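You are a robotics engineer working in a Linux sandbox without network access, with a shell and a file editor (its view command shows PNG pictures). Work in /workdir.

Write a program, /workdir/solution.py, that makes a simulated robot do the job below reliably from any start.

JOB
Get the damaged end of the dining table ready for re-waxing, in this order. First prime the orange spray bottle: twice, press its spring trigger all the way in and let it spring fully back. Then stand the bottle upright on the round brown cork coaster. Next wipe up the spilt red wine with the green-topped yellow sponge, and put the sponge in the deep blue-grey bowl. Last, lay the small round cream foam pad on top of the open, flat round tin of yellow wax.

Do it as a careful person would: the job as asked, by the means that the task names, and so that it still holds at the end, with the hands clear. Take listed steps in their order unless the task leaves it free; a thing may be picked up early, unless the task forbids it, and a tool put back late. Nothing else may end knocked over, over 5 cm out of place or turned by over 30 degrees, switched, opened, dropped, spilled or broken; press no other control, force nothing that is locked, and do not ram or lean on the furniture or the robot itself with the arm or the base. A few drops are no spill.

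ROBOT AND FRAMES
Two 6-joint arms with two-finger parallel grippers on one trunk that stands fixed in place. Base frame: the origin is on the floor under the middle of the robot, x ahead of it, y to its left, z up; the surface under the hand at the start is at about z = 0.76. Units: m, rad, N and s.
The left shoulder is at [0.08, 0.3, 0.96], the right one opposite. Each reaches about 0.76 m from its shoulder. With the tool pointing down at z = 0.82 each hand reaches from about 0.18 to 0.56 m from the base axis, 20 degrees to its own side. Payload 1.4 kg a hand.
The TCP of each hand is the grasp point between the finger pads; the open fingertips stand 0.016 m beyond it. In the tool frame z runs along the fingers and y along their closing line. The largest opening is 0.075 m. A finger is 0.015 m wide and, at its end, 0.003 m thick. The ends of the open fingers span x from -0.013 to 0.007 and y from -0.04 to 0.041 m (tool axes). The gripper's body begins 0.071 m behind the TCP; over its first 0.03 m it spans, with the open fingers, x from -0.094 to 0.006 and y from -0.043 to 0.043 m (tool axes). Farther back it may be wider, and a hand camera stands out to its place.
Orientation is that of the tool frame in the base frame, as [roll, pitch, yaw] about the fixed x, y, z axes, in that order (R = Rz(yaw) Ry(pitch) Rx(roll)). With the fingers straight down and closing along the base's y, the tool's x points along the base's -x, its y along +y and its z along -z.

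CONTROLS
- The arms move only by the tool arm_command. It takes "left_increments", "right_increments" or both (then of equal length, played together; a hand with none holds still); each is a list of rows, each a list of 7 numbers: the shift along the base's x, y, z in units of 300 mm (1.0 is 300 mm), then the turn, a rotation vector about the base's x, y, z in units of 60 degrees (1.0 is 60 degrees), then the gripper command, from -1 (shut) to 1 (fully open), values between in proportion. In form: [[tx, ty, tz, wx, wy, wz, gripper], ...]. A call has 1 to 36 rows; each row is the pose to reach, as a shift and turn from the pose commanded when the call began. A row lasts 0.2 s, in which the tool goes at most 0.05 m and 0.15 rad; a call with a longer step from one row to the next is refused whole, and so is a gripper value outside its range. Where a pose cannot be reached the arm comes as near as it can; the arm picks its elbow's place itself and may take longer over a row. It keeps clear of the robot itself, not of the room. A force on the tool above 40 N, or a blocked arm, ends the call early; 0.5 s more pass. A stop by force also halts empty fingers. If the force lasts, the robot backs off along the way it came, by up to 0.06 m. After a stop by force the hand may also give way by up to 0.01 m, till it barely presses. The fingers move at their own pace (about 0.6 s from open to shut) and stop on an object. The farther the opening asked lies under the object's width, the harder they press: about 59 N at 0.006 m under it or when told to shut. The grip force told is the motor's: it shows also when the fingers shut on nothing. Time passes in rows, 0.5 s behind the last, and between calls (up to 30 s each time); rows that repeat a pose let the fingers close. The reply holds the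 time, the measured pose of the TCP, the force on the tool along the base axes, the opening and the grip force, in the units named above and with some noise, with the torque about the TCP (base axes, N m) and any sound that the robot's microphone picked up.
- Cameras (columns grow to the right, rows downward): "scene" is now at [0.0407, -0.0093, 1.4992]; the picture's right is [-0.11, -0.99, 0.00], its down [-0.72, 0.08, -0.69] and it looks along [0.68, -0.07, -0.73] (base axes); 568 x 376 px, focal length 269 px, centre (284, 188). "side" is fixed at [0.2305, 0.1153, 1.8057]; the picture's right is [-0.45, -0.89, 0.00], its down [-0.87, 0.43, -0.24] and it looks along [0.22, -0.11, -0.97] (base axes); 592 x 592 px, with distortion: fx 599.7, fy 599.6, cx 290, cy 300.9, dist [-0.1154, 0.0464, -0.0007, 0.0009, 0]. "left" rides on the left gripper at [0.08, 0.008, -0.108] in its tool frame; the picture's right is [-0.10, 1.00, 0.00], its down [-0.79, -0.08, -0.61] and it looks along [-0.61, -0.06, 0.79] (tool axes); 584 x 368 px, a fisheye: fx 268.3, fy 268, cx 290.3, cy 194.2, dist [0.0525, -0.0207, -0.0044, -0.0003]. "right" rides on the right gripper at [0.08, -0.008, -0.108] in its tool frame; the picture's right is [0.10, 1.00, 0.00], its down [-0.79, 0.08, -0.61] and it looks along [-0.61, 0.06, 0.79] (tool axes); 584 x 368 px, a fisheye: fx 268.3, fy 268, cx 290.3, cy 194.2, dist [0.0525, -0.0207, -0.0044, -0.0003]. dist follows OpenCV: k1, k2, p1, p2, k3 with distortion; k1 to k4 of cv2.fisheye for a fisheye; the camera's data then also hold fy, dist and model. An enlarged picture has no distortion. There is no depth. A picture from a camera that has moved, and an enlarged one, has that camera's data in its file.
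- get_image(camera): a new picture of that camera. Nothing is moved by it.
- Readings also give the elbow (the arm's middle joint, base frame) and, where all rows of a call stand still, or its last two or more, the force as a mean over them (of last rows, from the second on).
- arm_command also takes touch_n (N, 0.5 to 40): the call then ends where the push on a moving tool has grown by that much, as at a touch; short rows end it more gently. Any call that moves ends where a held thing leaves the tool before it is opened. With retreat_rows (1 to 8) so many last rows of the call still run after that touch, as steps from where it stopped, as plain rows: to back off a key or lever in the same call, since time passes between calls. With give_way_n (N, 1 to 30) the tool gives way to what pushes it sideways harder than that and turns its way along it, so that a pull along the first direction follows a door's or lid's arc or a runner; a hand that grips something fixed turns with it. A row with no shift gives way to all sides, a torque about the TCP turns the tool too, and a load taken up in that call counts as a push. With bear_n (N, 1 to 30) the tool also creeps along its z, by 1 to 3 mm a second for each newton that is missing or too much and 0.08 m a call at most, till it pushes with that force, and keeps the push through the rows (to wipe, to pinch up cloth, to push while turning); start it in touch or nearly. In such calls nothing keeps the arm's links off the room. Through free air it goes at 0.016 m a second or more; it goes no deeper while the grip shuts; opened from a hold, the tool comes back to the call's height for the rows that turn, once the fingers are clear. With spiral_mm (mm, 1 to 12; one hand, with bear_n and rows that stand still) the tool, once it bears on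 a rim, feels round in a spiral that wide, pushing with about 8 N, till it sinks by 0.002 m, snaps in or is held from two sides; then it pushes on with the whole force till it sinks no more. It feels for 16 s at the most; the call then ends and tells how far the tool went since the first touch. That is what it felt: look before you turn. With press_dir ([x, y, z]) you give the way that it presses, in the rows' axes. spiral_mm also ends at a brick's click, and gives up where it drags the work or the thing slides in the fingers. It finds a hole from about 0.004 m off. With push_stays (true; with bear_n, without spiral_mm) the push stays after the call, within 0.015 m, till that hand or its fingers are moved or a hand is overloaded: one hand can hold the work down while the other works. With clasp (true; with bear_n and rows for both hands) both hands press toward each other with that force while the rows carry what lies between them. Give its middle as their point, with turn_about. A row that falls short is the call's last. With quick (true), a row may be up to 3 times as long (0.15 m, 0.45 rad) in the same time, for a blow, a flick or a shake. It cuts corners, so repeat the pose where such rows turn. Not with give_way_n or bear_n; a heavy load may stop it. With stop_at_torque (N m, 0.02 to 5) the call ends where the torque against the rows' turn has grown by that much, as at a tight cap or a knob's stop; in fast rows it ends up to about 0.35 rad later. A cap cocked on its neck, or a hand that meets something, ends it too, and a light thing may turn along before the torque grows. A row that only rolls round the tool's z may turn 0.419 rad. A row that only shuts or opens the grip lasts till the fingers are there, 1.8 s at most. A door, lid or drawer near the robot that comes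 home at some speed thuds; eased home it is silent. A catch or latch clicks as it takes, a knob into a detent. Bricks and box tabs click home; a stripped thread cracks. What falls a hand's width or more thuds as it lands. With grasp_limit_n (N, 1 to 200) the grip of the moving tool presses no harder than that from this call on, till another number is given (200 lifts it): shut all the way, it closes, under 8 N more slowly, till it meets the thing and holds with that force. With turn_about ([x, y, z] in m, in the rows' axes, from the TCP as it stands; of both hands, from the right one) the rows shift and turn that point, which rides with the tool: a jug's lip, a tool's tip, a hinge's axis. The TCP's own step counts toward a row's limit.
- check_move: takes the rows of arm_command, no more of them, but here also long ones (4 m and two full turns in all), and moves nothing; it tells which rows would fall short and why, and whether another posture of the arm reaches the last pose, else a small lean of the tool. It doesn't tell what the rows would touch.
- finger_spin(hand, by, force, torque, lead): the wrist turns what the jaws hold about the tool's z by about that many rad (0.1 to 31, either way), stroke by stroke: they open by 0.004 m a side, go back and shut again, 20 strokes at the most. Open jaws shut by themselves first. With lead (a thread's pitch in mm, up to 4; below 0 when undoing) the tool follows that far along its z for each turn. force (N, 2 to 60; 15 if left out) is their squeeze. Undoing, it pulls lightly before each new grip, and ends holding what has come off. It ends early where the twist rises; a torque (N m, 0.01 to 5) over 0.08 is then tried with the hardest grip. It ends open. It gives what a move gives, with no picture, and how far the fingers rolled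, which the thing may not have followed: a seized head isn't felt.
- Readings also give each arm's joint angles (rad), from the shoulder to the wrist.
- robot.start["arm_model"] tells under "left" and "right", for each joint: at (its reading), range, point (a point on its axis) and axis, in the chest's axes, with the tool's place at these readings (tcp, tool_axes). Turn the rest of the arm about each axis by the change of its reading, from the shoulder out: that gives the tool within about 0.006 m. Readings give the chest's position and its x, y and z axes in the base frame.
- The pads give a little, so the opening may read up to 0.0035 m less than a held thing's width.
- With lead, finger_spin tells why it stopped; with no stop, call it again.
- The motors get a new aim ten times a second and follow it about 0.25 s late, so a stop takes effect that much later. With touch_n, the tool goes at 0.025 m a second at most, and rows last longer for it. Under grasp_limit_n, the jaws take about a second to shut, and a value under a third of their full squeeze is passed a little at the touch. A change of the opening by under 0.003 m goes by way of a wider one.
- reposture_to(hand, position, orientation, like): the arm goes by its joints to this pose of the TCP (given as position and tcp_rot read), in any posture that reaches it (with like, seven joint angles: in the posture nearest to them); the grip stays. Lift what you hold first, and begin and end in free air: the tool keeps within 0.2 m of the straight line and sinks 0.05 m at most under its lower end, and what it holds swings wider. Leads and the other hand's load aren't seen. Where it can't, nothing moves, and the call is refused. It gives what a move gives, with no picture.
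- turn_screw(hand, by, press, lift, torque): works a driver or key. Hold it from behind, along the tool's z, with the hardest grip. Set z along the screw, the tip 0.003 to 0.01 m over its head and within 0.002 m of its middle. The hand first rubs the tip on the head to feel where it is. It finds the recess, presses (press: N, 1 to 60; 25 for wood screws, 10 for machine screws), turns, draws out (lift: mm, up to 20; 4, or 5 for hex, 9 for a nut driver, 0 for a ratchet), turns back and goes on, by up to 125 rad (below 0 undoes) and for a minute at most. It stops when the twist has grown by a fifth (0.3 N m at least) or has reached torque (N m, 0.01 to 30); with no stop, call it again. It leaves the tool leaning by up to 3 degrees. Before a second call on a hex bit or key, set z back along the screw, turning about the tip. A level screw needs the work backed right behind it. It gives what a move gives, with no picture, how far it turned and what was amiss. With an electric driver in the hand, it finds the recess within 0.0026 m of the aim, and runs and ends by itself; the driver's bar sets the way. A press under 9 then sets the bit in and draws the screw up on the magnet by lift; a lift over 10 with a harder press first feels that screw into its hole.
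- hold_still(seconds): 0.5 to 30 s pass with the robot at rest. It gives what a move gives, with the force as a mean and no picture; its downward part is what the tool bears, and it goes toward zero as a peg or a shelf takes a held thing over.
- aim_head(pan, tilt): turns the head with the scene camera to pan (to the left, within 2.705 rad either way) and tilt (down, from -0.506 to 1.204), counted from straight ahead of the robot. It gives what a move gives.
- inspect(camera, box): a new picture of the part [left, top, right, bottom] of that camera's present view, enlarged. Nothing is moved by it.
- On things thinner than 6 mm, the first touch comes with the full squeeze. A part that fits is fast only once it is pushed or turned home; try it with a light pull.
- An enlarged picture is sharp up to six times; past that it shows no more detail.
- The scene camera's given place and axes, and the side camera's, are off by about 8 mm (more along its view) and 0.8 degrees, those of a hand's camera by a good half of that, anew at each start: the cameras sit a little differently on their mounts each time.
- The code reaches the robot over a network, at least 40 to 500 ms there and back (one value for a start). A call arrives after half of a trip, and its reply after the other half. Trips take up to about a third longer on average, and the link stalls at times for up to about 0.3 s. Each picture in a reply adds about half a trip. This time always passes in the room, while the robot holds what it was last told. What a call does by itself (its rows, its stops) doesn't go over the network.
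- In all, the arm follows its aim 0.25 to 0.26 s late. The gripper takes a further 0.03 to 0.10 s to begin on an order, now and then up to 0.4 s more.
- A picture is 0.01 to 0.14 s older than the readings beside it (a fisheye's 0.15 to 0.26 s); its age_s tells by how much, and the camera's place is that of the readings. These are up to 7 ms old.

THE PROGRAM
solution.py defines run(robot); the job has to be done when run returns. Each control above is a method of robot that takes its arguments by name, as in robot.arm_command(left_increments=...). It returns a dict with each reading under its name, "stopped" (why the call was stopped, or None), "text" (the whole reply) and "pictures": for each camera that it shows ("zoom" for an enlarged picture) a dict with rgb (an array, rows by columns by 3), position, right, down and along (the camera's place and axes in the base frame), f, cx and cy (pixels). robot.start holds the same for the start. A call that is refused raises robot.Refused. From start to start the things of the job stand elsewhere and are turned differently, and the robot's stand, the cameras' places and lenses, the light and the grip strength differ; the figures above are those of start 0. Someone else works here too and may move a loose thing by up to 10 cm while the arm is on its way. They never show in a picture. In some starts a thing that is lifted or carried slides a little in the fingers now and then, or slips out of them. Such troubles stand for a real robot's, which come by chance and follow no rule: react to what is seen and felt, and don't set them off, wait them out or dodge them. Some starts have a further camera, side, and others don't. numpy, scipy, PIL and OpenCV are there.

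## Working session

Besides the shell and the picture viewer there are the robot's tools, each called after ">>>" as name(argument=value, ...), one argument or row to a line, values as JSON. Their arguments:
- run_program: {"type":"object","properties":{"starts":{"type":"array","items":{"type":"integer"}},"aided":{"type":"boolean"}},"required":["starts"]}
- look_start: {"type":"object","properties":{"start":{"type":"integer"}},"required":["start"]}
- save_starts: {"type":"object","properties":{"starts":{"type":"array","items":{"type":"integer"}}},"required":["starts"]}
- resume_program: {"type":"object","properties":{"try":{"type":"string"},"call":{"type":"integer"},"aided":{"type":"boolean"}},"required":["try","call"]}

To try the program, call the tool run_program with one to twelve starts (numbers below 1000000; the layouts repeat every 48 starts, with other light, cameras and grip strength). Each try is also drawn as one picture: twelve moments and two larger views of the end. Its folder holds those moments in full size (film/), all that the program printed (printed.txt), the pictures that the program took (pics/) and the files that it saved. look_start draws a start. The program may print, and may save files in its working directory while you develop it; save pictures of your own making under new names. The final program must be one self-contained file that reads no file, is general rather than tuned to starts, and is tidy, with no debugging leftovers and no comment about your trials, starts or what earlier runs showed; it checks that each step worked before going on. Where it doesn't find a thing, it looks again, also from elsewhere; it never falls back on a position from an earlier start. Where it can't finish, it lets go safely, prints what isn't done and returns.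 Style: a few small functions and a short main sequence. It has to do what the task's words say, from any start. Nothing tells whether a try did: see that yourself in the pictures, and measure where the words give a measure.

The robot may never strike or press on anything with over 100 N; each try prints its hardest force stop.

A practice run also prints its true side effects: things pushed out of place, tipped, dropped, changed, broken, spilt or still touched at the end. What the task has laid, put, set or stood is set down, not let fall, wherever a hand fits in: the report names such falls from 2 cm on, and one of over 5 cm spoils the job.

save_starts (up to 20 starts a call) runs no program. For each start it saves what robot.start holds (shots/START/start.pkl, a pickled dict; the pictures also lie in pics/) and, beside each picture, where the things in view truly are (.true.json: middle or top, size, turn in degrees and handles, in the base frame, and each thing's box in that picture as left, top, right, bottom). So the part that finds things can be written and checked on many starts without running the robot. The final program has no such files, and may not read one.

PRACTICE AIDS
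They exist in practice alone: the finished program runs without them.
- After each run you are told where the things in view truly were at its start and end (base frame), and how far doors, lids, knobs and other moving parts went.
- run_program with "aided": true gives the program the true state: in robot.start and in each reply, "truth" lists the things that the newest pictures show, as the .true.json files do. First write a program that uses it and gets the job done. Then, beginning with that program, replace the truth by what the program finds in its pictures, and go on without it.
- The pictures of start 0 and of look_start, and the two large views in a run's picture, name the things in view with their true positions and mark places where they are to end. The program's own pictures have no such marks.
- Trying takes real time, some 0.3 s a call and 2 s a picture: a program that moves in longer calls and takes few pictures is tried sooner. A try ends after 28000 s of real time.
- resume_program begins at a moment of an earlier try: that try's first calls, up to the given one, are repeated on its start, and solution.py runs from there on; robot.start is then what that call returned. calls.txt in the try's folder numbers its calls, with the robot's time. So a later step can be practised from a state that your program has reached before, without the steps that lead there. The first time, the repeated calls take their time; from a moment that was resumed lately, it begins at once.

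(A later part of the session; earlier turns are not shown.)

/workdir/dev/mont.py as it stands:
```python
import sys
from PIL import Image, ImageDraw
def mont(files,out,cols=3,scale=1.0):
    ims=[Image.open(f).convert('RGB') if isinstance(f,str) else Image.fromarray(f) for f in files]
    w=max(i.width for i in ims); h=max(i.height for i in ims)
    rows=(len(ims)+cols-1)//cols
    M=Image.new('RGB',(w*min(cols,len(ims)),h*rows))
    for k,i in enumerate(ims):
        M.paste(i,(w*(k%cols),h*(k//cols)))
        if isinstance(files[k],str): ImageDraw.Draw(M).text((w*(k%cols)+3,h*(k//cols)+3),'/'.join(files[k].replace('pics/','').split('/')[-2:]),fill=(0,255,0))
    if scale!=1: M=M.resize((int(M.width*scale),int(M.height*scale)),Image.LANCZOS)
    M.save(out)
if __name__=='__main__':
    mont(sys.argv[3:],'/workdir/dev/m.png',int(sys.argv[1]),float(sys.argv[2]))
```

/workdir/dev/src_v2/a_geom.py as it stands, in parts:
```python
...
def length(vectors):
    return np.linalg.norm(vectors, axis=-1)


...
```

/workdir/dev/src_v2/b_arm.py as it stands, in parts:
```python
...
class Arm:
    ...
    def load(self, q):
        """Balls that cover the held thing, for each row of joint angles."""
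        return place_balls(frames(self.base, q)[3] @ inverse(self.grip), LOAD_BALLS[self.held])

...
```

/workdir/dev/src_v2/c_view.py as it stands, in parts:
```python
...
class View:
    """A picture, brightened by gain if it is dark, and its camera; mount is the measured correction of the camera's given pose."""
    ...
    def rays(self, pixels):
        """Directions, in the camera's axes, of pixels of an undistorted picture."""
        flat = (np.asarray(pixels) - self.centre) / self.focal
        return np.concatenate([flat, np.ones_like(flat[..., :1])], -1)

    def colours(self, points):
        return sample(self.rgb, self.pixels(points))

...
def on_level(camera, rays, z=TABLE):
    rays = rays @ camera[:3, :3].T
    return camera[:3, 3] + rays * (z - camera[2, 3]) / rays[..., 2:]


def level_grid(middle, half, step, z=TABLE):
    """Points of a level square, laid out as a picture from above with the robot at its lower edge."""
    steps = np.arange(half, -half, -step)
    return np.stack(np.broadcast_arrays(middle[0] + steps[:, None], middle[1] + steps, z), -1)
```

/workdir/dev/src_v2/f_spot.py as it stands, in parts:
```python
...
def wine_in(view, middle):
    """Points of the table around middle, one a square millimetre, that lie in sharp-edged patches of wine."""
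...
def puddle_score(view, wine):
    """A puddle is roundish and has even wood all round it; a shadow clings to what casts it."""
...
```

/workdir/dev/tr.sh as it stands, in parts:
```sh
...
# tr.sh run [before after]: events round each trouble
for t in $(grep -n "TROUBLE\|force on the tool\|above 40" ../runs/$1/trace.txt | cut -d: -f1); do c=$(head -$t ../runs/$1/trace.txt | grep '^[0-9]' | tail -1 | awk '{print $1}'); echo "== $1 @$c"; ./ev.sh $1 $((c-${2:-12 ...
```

>>> run_program(
  starts=[290,291,292,293,294,295,296,297,298,299,300,301],
)

```text
start 290: the program ran to its end; ended at 584 s after 302 calls; force stops 0; side effects: none; picture: runs/038_start290/film.png
truly, at the start (base frame, m): small spray bottle trigger middle [0.411, 0.255, 0.94], turned to -0.0 degrees (shut 0.0, open 20.0); small spray bottle middle [0.4, 0.226, 0.872], turned -111.0 degrees; coaster top [0.61, 0.32, 0.766], turned 20.0 degrees; sponge middle [0.434, -0.006, 0.776]; slop bowl middle [0.416, -0.178, 0.803], turned 82.0 degrees; round foam wax pad middle [0.616, -0.054, 0.772]; furniture wax tin middle [0.564, 0.146, 0.771], turned 61.0 degrees; wax tin lid middle [0.43, -0.37, 0.764], turned 180.0 degrees; coaster middle [0.61, 0.32, 0.763], turned 20.0 degrees; butter dish lid middle [0.615, -0.35, 0.796], turned -90.0 degrees; pepper mill middle [0.595, -0.17, 0.85], turned -180.0 degrees; butter dish middle [0.615, -0.35, 0.768], turned -90.0 degrees; salt shaker middle [0.655, -0.19, 0.804], turned -180.0 degrees; water jug middle [0.81, 0.31, 0.865], turned 20.0 degrees; remote off button middle [0.75, -0.308, 0.77], slid to -0.0 (shut 0.0, open 0.002); remote dim button middle [0.75, -0.331, 0.77], slid to -0.0 (shut 0.0, open 0.002)
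truly, at the end (base frame, m): small spray bottle trigger middle [0.638, 0.307, 0.946], turned to -0.0 degrees (shut 0.0, open 20.0); small spray bottle middle [0.613, 0.324, 0.878], turned 147.0 degrees; coaster top [0.61, 0.32, 0.766], turned 20.0 degrees; sponge middle [0.413, -0.177, 0.796]; slop bowl middle [0.415, -0.175, 0.803], turned 87.0 degrees; round foam wax pad middle [0.559, 0.144, 0.792]; furniture wax tin middle [0.564, 0.146, 0.771], turned 61.0 degrees
truly, parts that move: small spray bottle trigger turns from 0 (shut) to 20 (open) degrees: -0 at the start, -0 to 20 on the way, -0 at the end; remote off button slides from 0 (shut) to 2 (open) mm: -0 at the start, -0 to -0 on the way, -0 at the end; remote dim button slides from 0 (shut) to 2 (open) mm: -0 at the start, -0 to -0 on the way, -0 at the end; remote on button slides from 0 (shut) to 2 (open) mm: -0 at the start, -0 to -0 on the way, -0 at the end
Trying to stand the bottle on the coaster: the bottle did not come to rest in the middle of the coaster
The job is done.

start 291: the program ran to its end; ended at 460 s after 266 calls; force stops 0; side effects: none; picture: runs/038_start291/film.png
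truly, at the start (base frame, m): small spray bottle trigger middle [0.425, 0.254, 0.94], turned to -0.0 degrees (shut 0.0, open 20.0); small spray bottle middle [0.425, 0.284, 0.872], turned 91.0 degrees; coaster top [0.629, 0.29, 0.766], turned -148.0 degrees; sponge middle [0.551, -0.011, 0.776]; slop bowl middle [0.448, -0.197, 0.803], turned 124.0 degrees; round foam wax pad middle [0.68, 0.027, 0.772]; furniture wax tin middle [0.758, 0.143, 0.771], turned 5.0 degrees; wax tin lid middle [0.48, -0.37, 0.764], turned 180.0 degrees; pepper mill middle [0.645, -0.17, 0.85], turned -180.0 degrees; butter dish lid middle [0.665, -0.35, 0.796], turned -90.0 degrees; butter dish middle [0.665, -0.35, 0.768], turned -90.0 degrees; salt shaker middle [0.705, -0.19, 0.804], turned -180.0 degrees; coaster middle [0.629, 0.29, 0.763], turned -148.0 degrees; remote off button middle [0.8, -0.308, 0.77], slid to -0.0 (shut 0.0, open 0.002); remote dim button middle [0.8, -0.331, 0.77], slid to -0.0 (shut 0.0, open 0.002); candle remote middle [0.8, -0.33, 0.764], turned -180.0 degrees
truly, at the end (base frame, m): small spray bottle trigger middle [0.65, 0.263, 0.946], turned to -0.0 degrees (shut 0.0, open 20.0); small spray bottle middle [0.634, 0.29, 0.878], turned 120.0 degrees; coaster top [0.629, 0.29, 0.766], turned -148.0 degrees; sponge middle [0.449, -0.198, 0.796]; slop bowl middle [0.447, -0.197, 0.803], turned 125.0 degrees; round foam wax pad middle [0.752, 0.143, 0.792]; furniture wax tin middle [0.758, 0.143, 0.771], turned 5.0 degrees
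truly, parts that move: small spray bottle trigger turns from 0 (shut) to 20 (open) degrees: -0 at the start, -0 to 20 on the way, -0 at the end; remote off button slides from 0 (shut) to 2 (open) mm: -0 at the start, -0 to -0 on the way, -0 at the end; remote dim button slides from 0 (shut) to 2 (open) mm: -0 at the start, -0 to -0 on the way, -0 at the end; remote on button slides from 0 (shut) to 2 (open) mm: -0 at the start, -0 to -0 on the way, -0 at the end
The job is done.

start 292: the program ran to its end; ended at 453 s after 254 calls; force stops 0; side effects: none; picture: runs/038_start292/film.png
truly, at the start (base frame, m): small spray bottle trigger middle [0.369, 0.281, 0.94], turned to -0.0 degrees (shut 0.0, open 20.0); small spray bottle middle [0.366, 0.25, 0.872], turned -96.0 degrees; coaster top [0.541, 0.256, 0.766], turned 55.0 degrees; sponge middle [0.313, -0.017, 0.776]; slop bowl middle [0.354, -0.19, 0.803], turned -154.0 degrees; round foam wax pad middle [0.571, -0.071, 0.772]; furniture wax tin middle [0.527, 0.093, 0.771], turned -128.0 degrees; wax tin lid middle [0.38, -0.37, 0.764], turned 180.0 degrees; coaster middle [0.541, 0.256, 0.763], turned 55.0 degrees; butter dish lid middle [0.565, -0.35, 0.796], turned -90.0 degrees; pepper mill middle [0.545, -0.17, 0.85], turned -180.0 degrees; butter dish middle [0.565, -0.35, 0.768], turned -90.0 degrees; salt shaker middle [0.605, -0.19, 0.804], turned -180.0 degrees; remote off button middle [0.7, -0.308, 0.77], slid to -0.0 (shut 0.0, open 0.002); remote dim button middle [0.7, -0.331, 0.77], slid to -0.0 (shut 0.0, open 0.002); candle remote middle [0.7, -0.33, 0.764], turned -180.0 degrees
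truly, at the end (base frame, m): small spray bottle middle [0.545, 0.263, 0.878], turned -152.0 degrees; coaster top [0.541, 0.256, 0.766], turned 55.0 degrees; sponge middle [0.357, -0.191, 0.796]; slop bowl middle [0.354, -0.19, 0.803], turned -154.0 degrees; round foam wax pad middle [0.525, 0.092, 0.792]; furniture wax tin middle [0.527, 0.093, 0.771], turned -128.0 degrees
truly, parts that move: small spray bottle trigger turns from 0 (shut) to 20 (open) degrees: -0 at the start, -0 to 20 on the way, -0 at the end; remote off button slides from 0 (shut) to 2 (open) mm: -0 at the start, -0 to -0 on the way, -0 at the end; remote dim button slides from 0 (shut) to 2 (open) mm: -0 at the start, -0 to -0 on the way, -0 at the end; remote on button slides from 0 (shut) to 2 (open) mm: -0 at the start, -0 to -0 on the way, -0 at the end
The job is done.

start 293: the program ran to its end; ended at 445 s after 263 calls; force stops 0; side effects: none; picture: runs/038_start293/film.png
truly, at the start (base frame, m): small spray bottle trigger middle [0.436, 0.208, 0.94], turned to -0.0 degrees (shut 0.0, open 20.0); small spray bottle middle [0.456, 0.185, 0.872], turned -51.0 degrees; coaster top [0.719, 0.219, 0.766], turned -121.0 degrees; sponge middle [0.499, -0.095, 0.776]; slop bowl middle [0.478, -0.247, 0.803], turned 97.0 degrees; round foam wax pad middle [0.742, -0.141, 0.772]; furniture wax tin middle [0.679, 0.027, 0.771], turned -147.0 degrees; wax tin lid middle [0.53, -0.42, 0.764], turned 180.0 degrees; pepper mill middle [0.695, -0.22, 0.85], turned -180.0 degrees; butter dish lid middle [0.715, -0.4, 0.796], turned -90.0 degrees; butter dish middle [0.715, -0.4, 0.768], turned -90.0 degrees; coaster middle [0.719, 0.219, 0.763], turned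 -121.0 degrees; salt shaker middle [0.755, -0.24, 0.804], turned -180.0 degrees
truly, at the end (base frame, m): small spray bottle trigger middle [0.688, 0.236, 0.946], turned to -0.0 degrees (shut 0.0, open 20.0); small spray bottle middle [0.717, 0.228, 0.878], turned -16.0 degrees; coaster top [0.719, 0.219, 0.766], turned -121.0 degrees; sponge middle [0.48, -0.247, 0.796]; slop bowl middle [0.478, -0.247, 0.803], turned 97.0 degrees; round foam wax pad middle [0.687, 0.033, 0.792]; furniture wax tin middle [0.679, 0.027, 0.771], turned -147.0 degrees
truly, parts that move: small spray bottle trigger turns from 0 (shut) to 20 (open) degrees: -0 at the start, -0 to 20 on the way, -0 at the end; remote off button slides from 0 (shut) to 2 (open) mm: -0 at the start, -0 to -0 on the way, -0 at the end
Trying to stand the bottle on the coaster: the bottle is not held well
The job is done.

start 294: the program ran to its end; ended at 415 s after 254 calls; force stops 0; side effects: none; picture: runs/038_start294/film.png
truly, at the start (base frame, m): small spray bottle trigger middle [0.395, 0.157, 0.94], turned to -0.0 degrees (shut 0.0, open 20.0); small spray bottle middle [0.426, 0.161, 0.872], turned 7.0 degrees; coaster top [0.581, 0.142, 0.766], turned 53.0 degrees; sponge middle [0.399, -0.066, 0.776]; slop bowl middle [0.412, -0.254, 0.803], turned 164.0 degrees; round foam wax pad middle [0.626, 0.011, 0.772]; furniture wax tin middle [0.748, 0.102, 0.771], turned -23.0 degrees; wax tin lid middle [0.43, -0.42, 0.764], turned 180.0 degrees; pepper mill middle [0.595, -0.22, 0.85], turned -180.0 degrees; butter dish lid middle [0.615, -0.4, 0.796], turned -90.0 degrees; butter dish middle [0.615, -0.4, 0.768], turned -90.0 degrees; coaster middle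 [0.581, 0.142, 0.763], turned 53.0 degrees; salt shaker middle [0.655, -0.24, 0.804], turned -180.0 degrees; remote off button middle [0.75, -0.358, 0.77], slid to -0.0 (shut 0.0, open 0.002); remote dim button middle [0.75, -0.381, 0.77], slid to -0.0 (shut 0.0, open 0.002); candle remote middle [0.75, -0.38, 0.764], turned -180.0 degrees
truly, at the end (base frame, m): small spray bottle trigger middle [0.538, 0.141, 0.946], turned to -0.0 degrees (shut 0.0, open 20.0); small spray bottle middle [0.569, 0.142, 0.878], turned 1.0 degrees; coaster top [0.581, 0.142, 0.766], turned 53.0 degrees; sponge middle [0.413, -0.255, 0.796]; slop bowl middle [0.412, -0.254, 0.803], turned 164.0 degrees; round foam wax pad middle [0.731, 0.114, 0.793]; furniture wax tin middle [0.748, 0.102, 0.771], turned -23.0 degrees
truly, parts that move: small spray bottle trigger turns from 0 (shut) to 20 (open) degrees: -0 at the start, -0 to 20 on the way, -0 at the end; remote off button slides from 0 (shut) to 2 (open) mm: -0 at the start, -0 to -0 on the way, -0 at the end; remote dim button slides from 0 (shut) to 2 (open) mm: -0 at the start, -0 to -0 on the way, -0 at the end; remote on button slides from 0 (shut) to 2 (open) mm: -0 at the start, -0 to -0 on the way, -0 at the end
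Trying to lay the pad on the tin: the pad did not come to rest in the middle of the tin
Trying to lay the pad on the tin: the pad has been moved
The job is done.

start 295: the program ran to its end; ended at 458 s after 233 calls; force stops 0; side effects: none; picture: runs/038_start295/film.png
truly, at the start (base frame, m): small spray bottle trigger middle [0.426, 0.258, 0.94], turned to -0.0 degrees (shut 0.0, open 20.0); small spray bottle middle [0.43, 0.227, 0.872], turned -83.0 degrees; coaster top [0.672, 0.25, 0.766], turned -84.0 degrees; sponge middle [0.577, -0.042, 0.776]; slop bowl middle [0.422, -0.25, 0.803], turned 11.0 degrees; round foam wax pad middle [0.699, -0.093, 0.772]; furniture wax tin middle [0.694, 0.009, 0.771], turned -180.0 degrees; wax tin lid middle [0.48, -0.42, 0.764], turned 180.0 degrees; pepper mill middle [0.645, -0.22, 0.85], turned -180.0 degrees; butter dish lid middle [0.665, -0.4, 0.796], turned -90.0 degrees; butter dish middle [0.665, -0.4, 0.768], turned -90.0 degrees; salt shaker middle [0.705, -0.24, 0.804], turned -180.0 degrees; coaster middle [0.672, 0.25, 0.763], turned -84.0 degrees; remote off button middle [0.8, -0.358, 0.77], slid to -0.0 (shut 0.0, open 0.002); remote dim button middle [0.8, -0.381, 0.77], slid to -0.0 (shut 0.0, open 0.002); candle remote middle [0.8, -0.38, 0.764], turned -180.0 degrees
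truly, at the end (base frame, m): small spray bottle trigger middle [0.631, 0.266, 0.946], turned to -0.0 degrees (shut 0.0, open 20.0); small spray bottle middle [0.661, 0.258, 0.878], turned -15.0 degrees; coaster top [0.672, 0.25, 0.766], turned -84.0 degrees; sponge middle [0.429, -0.247, 0.797]; slop bowl middle [0.422, -0.25, 0.803], turned 11.0 degrees; round foam wax pad middle [0.692, 0.015, 0.792]; furniture wax tin middle [0.694, 0.009, 0.771], turned -180.0 degrees
truly, parts that move: small spray bottle trigger turns from 0 (shut) to 20 (open) degrees: -0 at the start, -0 to 20 on the way, -0 at the end; remote off button slides from 0 (shut) to 2 (open) mm: -0 at the start, -0 to -0 on the way, -0 at the end; remote dim button slides from 0 (shut) to 2 (open) mm: -0 at the start, -0 to -0 on the way, -0 at the end; remote on button slides from 0 (shut) to 2 (open) mm: -0 at the start, -0 to -0 on the way, -0 at the end
The job is done.

start 296: the program ran to its end; ended at 381 s after 227 calls; force stops 0; side effects: none; picture: runs/038_start296/film.png
truly, at the start (base frame, m): small spray bottle trigger middle [0.42, 0.267, 0.94], turned to -0.0 degrees (shut 0.0, open 20.0); small spray bottle middle [0.392, 0.255, 0.872], turned -157.0 degrees; coaster top [0.596, 0.197, 0.766], turned -44.0 degrees; sponge middle [0.436, -0.05, 0.776]; slop bowl middle [0.381, -0.247, 0.803], turned -15.0 degrees; round foam wax pad middle [0.659, -0.033, 0.772]; furniture wax tin middle [0.557, 0.056, 0.771], turned 93.0 degrees; wax tin lid middle [0.43, -0.42, 0.764], turned 180.0 degrees; coaster middle [0.596, 0.197, 0.763], turned -44.0 degrees; pepper mill middle [0.595, -0.22, 0.85], turned -180.0 degrees; butter dish lid middle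 [0.615, -0.4, 0.796], turned -90.0 degrees; butter dish middle [0.615, -0.4, 0.768], turned -90.0 degrees; salt shaker middle [0.655, -0.24, 0.804], turned -180.0 degrees; water jug middle [0.81, 0.26, 0.865], turned 20.0 degrees; candle remote middle [0.75, -0.38, 0.764], turned -180.0 degrees; soup spoon middle [0.74, -0.14, 0.769], turned -88.0 degrees
truly, at the end (base frame, m): small spray bottle trigger middle [0.635, 0.208, 0.946], turned to -0.0 degrees (shut 0.0, open 20.0); small spray bottle middle [0.605, 0.2, 0.878], turned -166.0 degrees; coaster top [0.596, 0.197, 0.766], turned -44.0 degrees; sponge middle [0.39, -0.252, 0.8]; slop bowl middle [0.381, -0.247, 0.803], turned -15.0 degrees; round foam wax pad middle [0.565, 0.059, 0.792]; furniture wax tin middle [0.557, 0.056, 0.771], turned 93.0 degrees
truly, parts that move: small spray bottle trigger turns from 0 (shut) to 20 (open) degrees: -0 at the start, -0 to 20 on the way, -0 at the end
The job is done.

start 297: the program ran to its end; ended at 448 s after 252 calls; force stops 0; side effects: none; picture: runs/038_start297/film.png
truly, at the start (base frame, m): small spray bottle trigger middle [0.392, 0.248, 0.94], turned to -0.0 degrees (shut 0.0, open 20.0); small spray bottle middle [0.423, 0.244, 0.872], turned -7.0 degrees; coaster top [0.581, 0.259, 0.766], turned -38.0 degrees; sponge middle [0.444, -0.094, 0.776]; slop bowl middle [0.429, -0.27, 0.803], turned -87.0 degrees; round foam wax pad middle [0.611, -0.131, 0.772]; furniture wax tin middle [0.57, 0.068, 0.771], turned -123.0 degrees; coaster middle [0.581, 0.259, 0.763], turned -38.0 degrees; wax tin lid middle [0.43, -0.42, 0.764], turned 180.0 degrees; pepper mill middle [0.595, -0.22, 0.85], turned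 -180.0 degrees; butter dish lid middle [0.615, -0.4, 0.796], turned -90.0 degrees; butter dish middle [0.615, -0.4, 0.768], turned -90.0 degrees; salt shaker middle [0.655, -0.24, 0.804], turned -180.0 degrees; water jug middle [0.81, 0.26, 0.865], turned 20.0 degrees; candle remote middle [0.75, -0.38, 0.764], turned -180.0 degrees; soup spoon middle [0.74, -0.14, 0.769], turned -88.0 degrees
truly, at the end (base frame, m): small spray bottle trigger middle [0.542, 0.264, 0.946], turned to -0.0 degrees (shut 0.0, open 20.0); small spray bottle middle [0.572, 0.257, 0.878], turned -12.0 degrees; coaster top [0.581, 0.259, 0.766], turned -38.0 degrees; sponge middle [0.433, -0.268, 0.797]; slop bowl middle [0.429, -0.27, 0.803], turned -87.0 degrees; round foam wax pad middle [0.574, 0.072, 0.792]; furniture wax tin middle [0.57, 0.068, 0.771], turned -123.0 degrees
truly, parts that move: small spray bottle trigger turns from 0 (shut) to 20 (open) degrees: -0 at the start, -0 to 20 on the way, -0 at the end; remote on button slides from 0 (shut) to 2 (open) mm: -0 at the start, -0 to -0 on the way, -0 at the end; remote off button slides from 0 (shut) to 2 (open) mm: -0 at the start, -0 to -0 on the way, -0 at the end
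Trying to lay the pad on the tin: the pad is no longer where it was seen
The job is done.

start 298: the program ran to its end; ended at 426 s after 238 calls; force stops 0; side effects: none; picture: runs/038_start298/film.png
truly, at the start (base frame, m): small spray bottle trigger middle [0.341, -0.001, 0.94], turned to -0.0 degrees (shut 0.0, open 20.0); small spray bottle middle [0.33, 0.028, 0.872], turned 110.0 degrees; coaster top [0.417, 0.17, 0.766], turned -83.0 degrees; sponge middle [0.528, -0.219, 0.776]; slop bowl middle [0.675, -0.327, 0.803], turned -39.0 degrees; round foam wax pad middle [0.636, -0.027, 0.772]; furniture wax tin middle [0.697, 0.131, 0.771], turned -60.0 degrees; coaster middle [0.417, 0.17, 0.763], turned -83.0 degrees; water jug middle [0.601, 0.332, 0.865], turned 65.0 degrees; pepper mill middle [0.788, -0.159, 0.85], turned -135.0 degrees; folded napkin middle [0.747, 0.513, 0.762], its own corners [[0.747, 0.655, 0.761], [0.742, 0.651, 0.762], [0.749, 0.646, 0.763], [0.752, 0.647, 0.764]], 26% lying open; soup bowl middle [0.827, 0.332, 0.783], turned -95.0 degrees; wax tin lid middle [0.813, -0.417, 0.764], turned -135.0 degrees
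truly, at the end (base frame, m): small spray bottle trigger middle [0.418, 0.131, 0.946], turned to -0.0 degrees (shut 0.0, open 20.0); small spray bottle middle [0.41, 0.161, 0.878], turned 106.0 degrees; coaster top [0.417, 0.17, 0.766], turned -83.0 degrees; sponge middle [0.669, -0.328, 0.796]; slop bowl middle [0.669, -0.326, 0.803], turned -41.0 degrees; round foam wax pad middle [0.691, 0.135, 0.792]; furniture wax tin middle [0.697, 0.131, 0.771], turned -60.0 degrees
truly, parts that move: small spray bottle trigger turns from 0 (shut) to 20 (open) degrees: -0 at the start, -0 to 20 on the way, -0 at the end; remote off button slides from 0 (shut) to 2 (open) mm: -0 at the start, -0 to -0 on the way, -0 at the end; remote dim button slides from 0 (shut) to 2 (open) mm: -0 at the start, -0 to -0 on the way, -0 at the end
The job is done.

start 299: the program ran to its end; ended at 352 s after 234 calls; force stops 0; side effects: none; picture: runs/038_start299/film.png
truly, at the start (base frame, m): small spray bottle trigger middle [0.491, 0.226, 0.94], turned to -0.0 degrees (shut 0.0, open 20.0); small spray bottle middle [0.46, 0.228, 0.872], turned 176.0 degrees; coaster top [0.596, 0.314, 0.766], turned -80.0 degrees; sponge middle [0.395, -0.016, 0.776]; slop bowl middle [0.418, -0.172, 0.803], turned -164.0 degrees; round foam wax pad middle [0.626, 0.001, 0.772]; furniture wax tin middle [0.732, 0.139, 0.771], turned -96.0 degrees; wax tin lid middle [0.43, -0.37, 0.764], turned 180.0 degrees; butter dish lid middle [0.615, -0.35, 0.796], turned -90.0 degrees; pepper mill middle [0.595, -0.17, 0.85], turned -180.0 degrees; butter dish middle [0.615, -0.35, 0.768], turned -90.0 degrees; salt shaker middle [0.655, -0.19, 0.804], turned -180.0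 degrees; coaster middle [0.596, 0.314, 0.763], turned -80.0 degrees; candle remote middle [0.75, -0.33, 0.764], turned -180.0 degrees; soup spoon middle [0.74, -0.09, 0.769], turned -88.0 degrees
truly, at the end (base frame, m): small spray bottle trigger middle [0.633, 0.311, 0.946], turned to -0.0 degrees (shut 0.0, open 20.0); small spray bottle middle [0.603, 0.318, 0.878], turned 168.0 degrees; coaster top [0.596, 0.314, 0.766], turned -80.0 degrees; sponge middle [0.424, -0.172, 0.797]; slop bowl middle [0.418, -0.172, 0.803], turned -164.0 degrees; round foam wax pad middle [0.729, 0.141, 0.792]; furniture wax tin middle [0.732, 0.139, 0.771], turned -96.0 degrees
truly, parts that move: small spray bottle trigger turns from 0 (shut) to 20 (open) degrees: -0 at the start, -0 to 20 on the way, -0 at the end
The job is done.

start 300: the program ran to its end; ended at 376 s after 239 calls; force stops 0; side effects: none; picture: runs/038_start300/film.png
truly, at the start (base frame, m): small spray bottle trigger middle [0.515, 0.148, 0.94], turned to -0.0 degrees (shut 0.0, open 20.0); small spray bottle middle [0.498, 0.173, 0.872], turned 125.0 degrees; coaster top [0.674, 0.238, 0.766], turned 29.0 degrees; sponge middle [0.446, -0.12, 0.776]; slop bowl middle [0.491, -0.292, 0.803], turned -13.0 degrees; round foam wax pad middle [0.683, -0.085, 0.772]; furniture wax tin middle [0.638, 0.049, 0.771], turned -82.0 degrees; wax tin lid middle [0.48, -0.47, 0.764], turned 180.0 degrees; pepper mill middle [0.645, -0.27, 0.85], turned -180.0 degrees; coaster middle [0.674, 0.238, 0.763], turned 29.0 degrees; salt shaker middle [0.705, -0.29, 0.804], turned -180.0 degrees; butter dish lid middle [0.665, -0.45, 0.796], turned -90.0 degrees; butter dish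 middle [0.665, -0.45, 0.768], turned -90.0 degrees; soup spoon middle [0.79, -0.19, 0.769], turned -88.0 degrees; remote off button middle [0.8, -0.408, 0.77], slid to -0.0 (shut 0.0, open 0.002); remote dim button middle [0.8, -0.431, 0.77], slid to -0.0 (shut 0.0, open 0.002)
truly, at the end (base frame, m): small spray bottle trigger middle [0.711, 0.229, 0.946], turned to -0.0 degrees (shut 0.0, open 20.0); small spray bottle middle [0.681, 0.237, 0.878], turned 165.0 degrees; coaster top [0.674, 0.238, 0.766], turned 29.0 degrees; sponge middle [0.493, -0.293, 0.796]; slop bowl middle [0.491, -0.292, 0.803], turned -13.0 degrees; round foam wax pad middle [0.642, 0.049, 0.792]; furniture wax tin middle [0.638, 0.049, 0.771], turned -82.0 degrees
truly, parts that move: small spray bottle trigger turns from 0 (shut) to 20 (open) degrees: -0 at the start, -0 to 20 on the way, -0 at the end; remote off button slides from 0 (shut) to 2 (open) mm: -0 at the start, -0 to -0 on the way, -0 at the end; remote dim button slides from 0 (shut) to 2 (open) mm: -0 at the start, -0 to -0 on the way, -0 at the end
The job is done.

start 301: the program ran to its end; ended at 591 s after 284 calls; force stops 0; side effects: none; picture: runs/038_start301/film.png
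truly, at the start (base frame, m): small spray bottle trigger middle [0.403, 0.245, 0.94], turned to -0.0 degrees (shut 0.0, open 20.0); small spray bottle middle [0.415, 0.273, 0.872], turned 67.0 degrees; coaster top [0.564, 0.339, 0.766], turned 132.0 degrees; sponge middle [0.458, -0.032, 0.776]; slop bowl middle [0.469, -0.172, 0.803], turned 180.0 degrees; round foam wax pad middle [0.637, -0.073, 0.772]; furniture wax tin middle [0.656, 0.114, 0.771], turned 39.0 degrees; wax tin lid middle [0.43, -0.37, 0.764], turned 180.0 degrees; coaster middle [0.564, 0.339, 0.763], turned 132.0 degrees; pepper mill middle [0.595, -0.17, 0.85], turned -180.0 degrees; butter dish lid middle [0.615, -0.35, 0.796], turned -90.0 degrees; butter dish middle [0.615, -0.35, 0.768], turned -90.0 degrees; salt shaker middle [0.655, -0.19, 0.804], turned -180.0 degrees; water jug middle [0.81, 0.31, 0.865], turned 20.0 degrees; candle remote middle [0.75, -0.33, 0.764], turned -180.0 degrees; soup spoon middle [0.74, -0.09, 0.769], turned -88.0 degrees
truly, at the end (base frame, m): small spray bottle trigger middle [0.525, 0.323, 0.946], turned to -0.0 degrees (shut 0.0, open 20.0); small spray bottle middle [0.552, 0.338, 0.878], turned 28.0 degrees; sponge middle [0.473, -0.171, 0.796]; slop bowl middle [0.469, -0.172, 0.803], turned 180.0 degrees; round foam wax pad middle [0.66, 0.112, 0.792]; furniture wax tin middle [0.656, 0.114, 0.771], turned 39.0 degrees
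truly, parts that move: small spray bottle trigger turns from 0 (shut) to 20 (open) degrees: -0 at the start, -0 to 20 on the way, -0 at the end; remote off button slides from 0 (shut) to 2 (open) mm: -0 at the start, -0 to -0 on the way, -0 at the end; remote dim button slides from 0 (shut) to 2 (open) mm: -0 at the start, -0 to -0 on the way, -0 at the end
The job is done.
```

```bash
cd /workdir/runs && ls 038_start290 038_start290/film; python3 -c "
import cv2,glob
for f in sorted(glob.glob('038_start290/film/*'))[-4:]:
    im=cv2.imread(f); print(f, None if im is None else im.shape)"; grep -c click 038_start290/calls.txt; sed -n 55,70p 038_start290/calls.txt | cut -c1-200
```

```text
038_start290:
calls.txt
film
film.png
pics
printed.txt
solution.py

038_start290/film:
00_0s.png
01_55s.png
02_92s.png
03_169s.png
04_234s.png
05_327s.png
06_375s.png
07_441s.png
08_495s.png
09_555s.png
10_578s.png
11_584s.png
038_start290/film/08_495s.png (400, 640, 3)
038_start290/film/09_555s.png (400, 640, 3)
038_start290/film/10_578s.png (400, 640, 3)
038_start290/film/11_584s.png (400, 640, 3)
0
55 104.0 s get_image
56 107.6 s arm_command
57 108.6 s arm_command
58 110.1 s arm_command
59 111.3 s arm_command
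60 113.7 s arm_command
61 120.2 s arm_command
62 121.8 s arm_command
63 124.9 s arm_command
64 126.5 s arm_command
65 128.8 s arm_command
66 134.0 s arm_command
67 135.3 s aim_head
68 135.6 s get_image
69 136.0 s inspect
70 145.8 s arm_command
```

View /workdir/runs/038_start294/film.png

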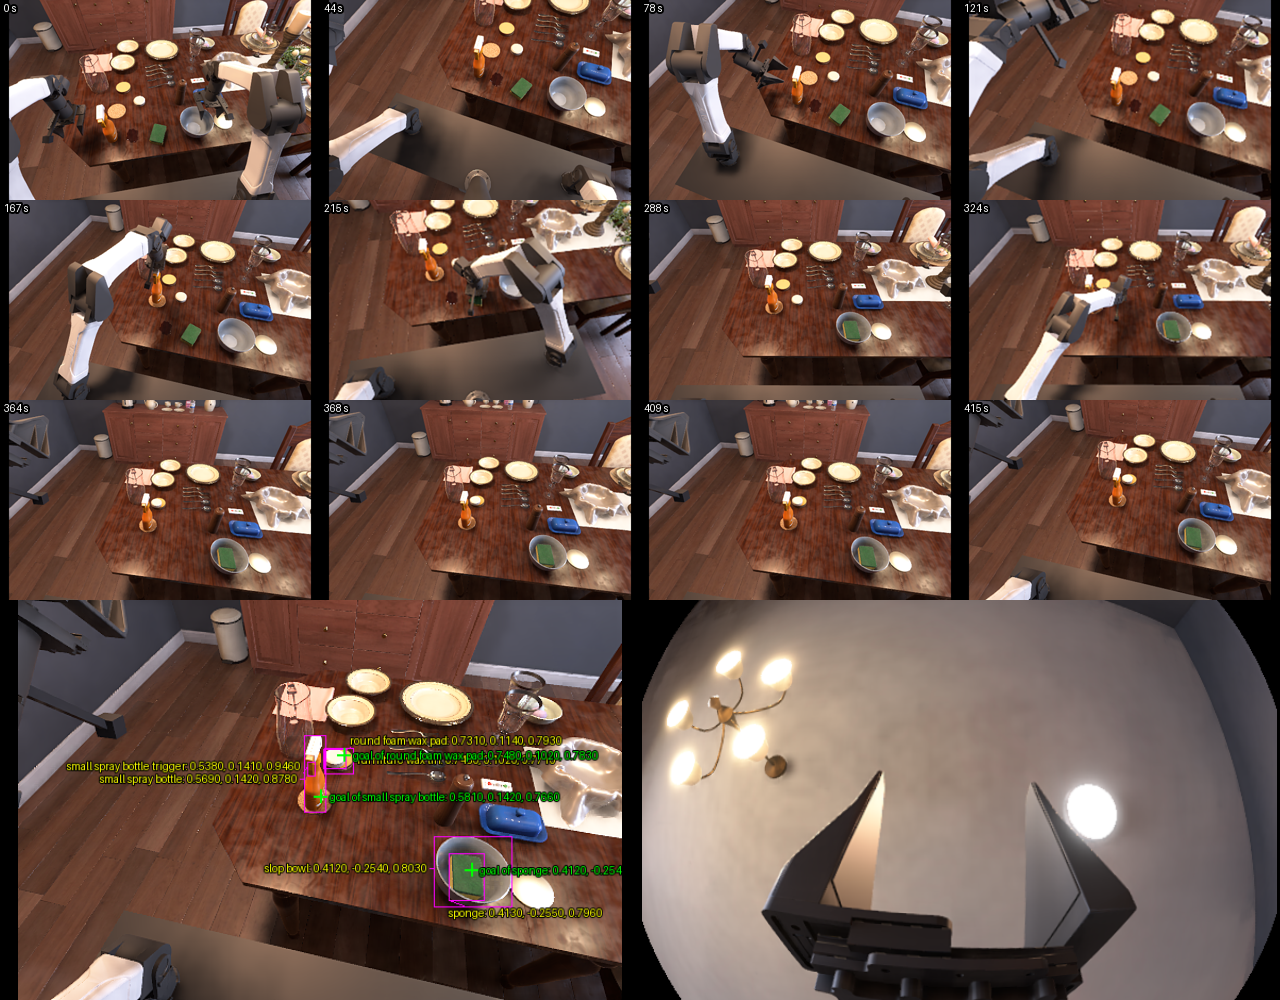

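```bash
cd /workdir/dev && ls ../runs/038_start290/pics | sed -n '40,48p'; cat $(ls ../runs/038_start290/pics/*zoom*.json | head -1) | head -c 700; echo; cat > wiped2.py <<'E'
from lib import *
import os,json
from PIL import Image
A,B=[],[]
for d in sorted(sum((glob.glob('../runs/'+a) for a in sys.argv[1:]),[])):
    V=[]
    for f in sorted(glob.glob(d+'/pics/*zoom*.png')):
        j=json.load(open(f[:-4]+'.json')); j['rgb']=np.array(Image.open(f).convert('RGB'))
        v=View(j); c=on_level(v.pose,v.rays(np.array(v.rgb.shape[1::-1])/2))
        V.append((v,c))
    best=(0,None,None)
    for v,c in V:
        try:
            w=wine_in(v,c); w=w[length(w-c)<0.06]
            s=puddle_score(v,w) if 2500<len(w)<4500 else 0
        except Exception as e: s=0
        if s>best[0]: best=(s,v,w.mean(0))
    s,v,mid=best
    g=level_grid(mid,0.1,0.001); a=v.colours(g); cv2.putText(a,d.split('start')[1],(3,14),0,0.5,(0,255,0)); A.append(a)
    B.append([v for v,c in V if length(c-mid)<0.035][-1].colours(g))
ims=[]
for k in range(0,len(A),6): ims+=A[k:k+6]+[A[0]*0]*(6-len(A[k:k+6]))+B[k:k+6]
mont(ims,'m.png',6,1.0)
E
time python3 wiped2.py '038_start*'
```

```text
043_zoom.png
044_zoom.json
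044_zoom.png
047_scene.json
047_scene.png
048_zoom.json
048_zoom.png
051_scene.json
051_scene.png
{"position": [0.0334, 0.0004, 1.4886], "right": [0.0056, -1.0, 0.0], "down": [-0.8075, -0.0045, -0.5899], "along": [0.5899, 0.0033, -0.8075], "f": 887.0, "cx": 527.3, "cy": 71.9, "age_s": 0.106}
real	0m33.569s
user	0m33.353s
sys	0m0.509s
```

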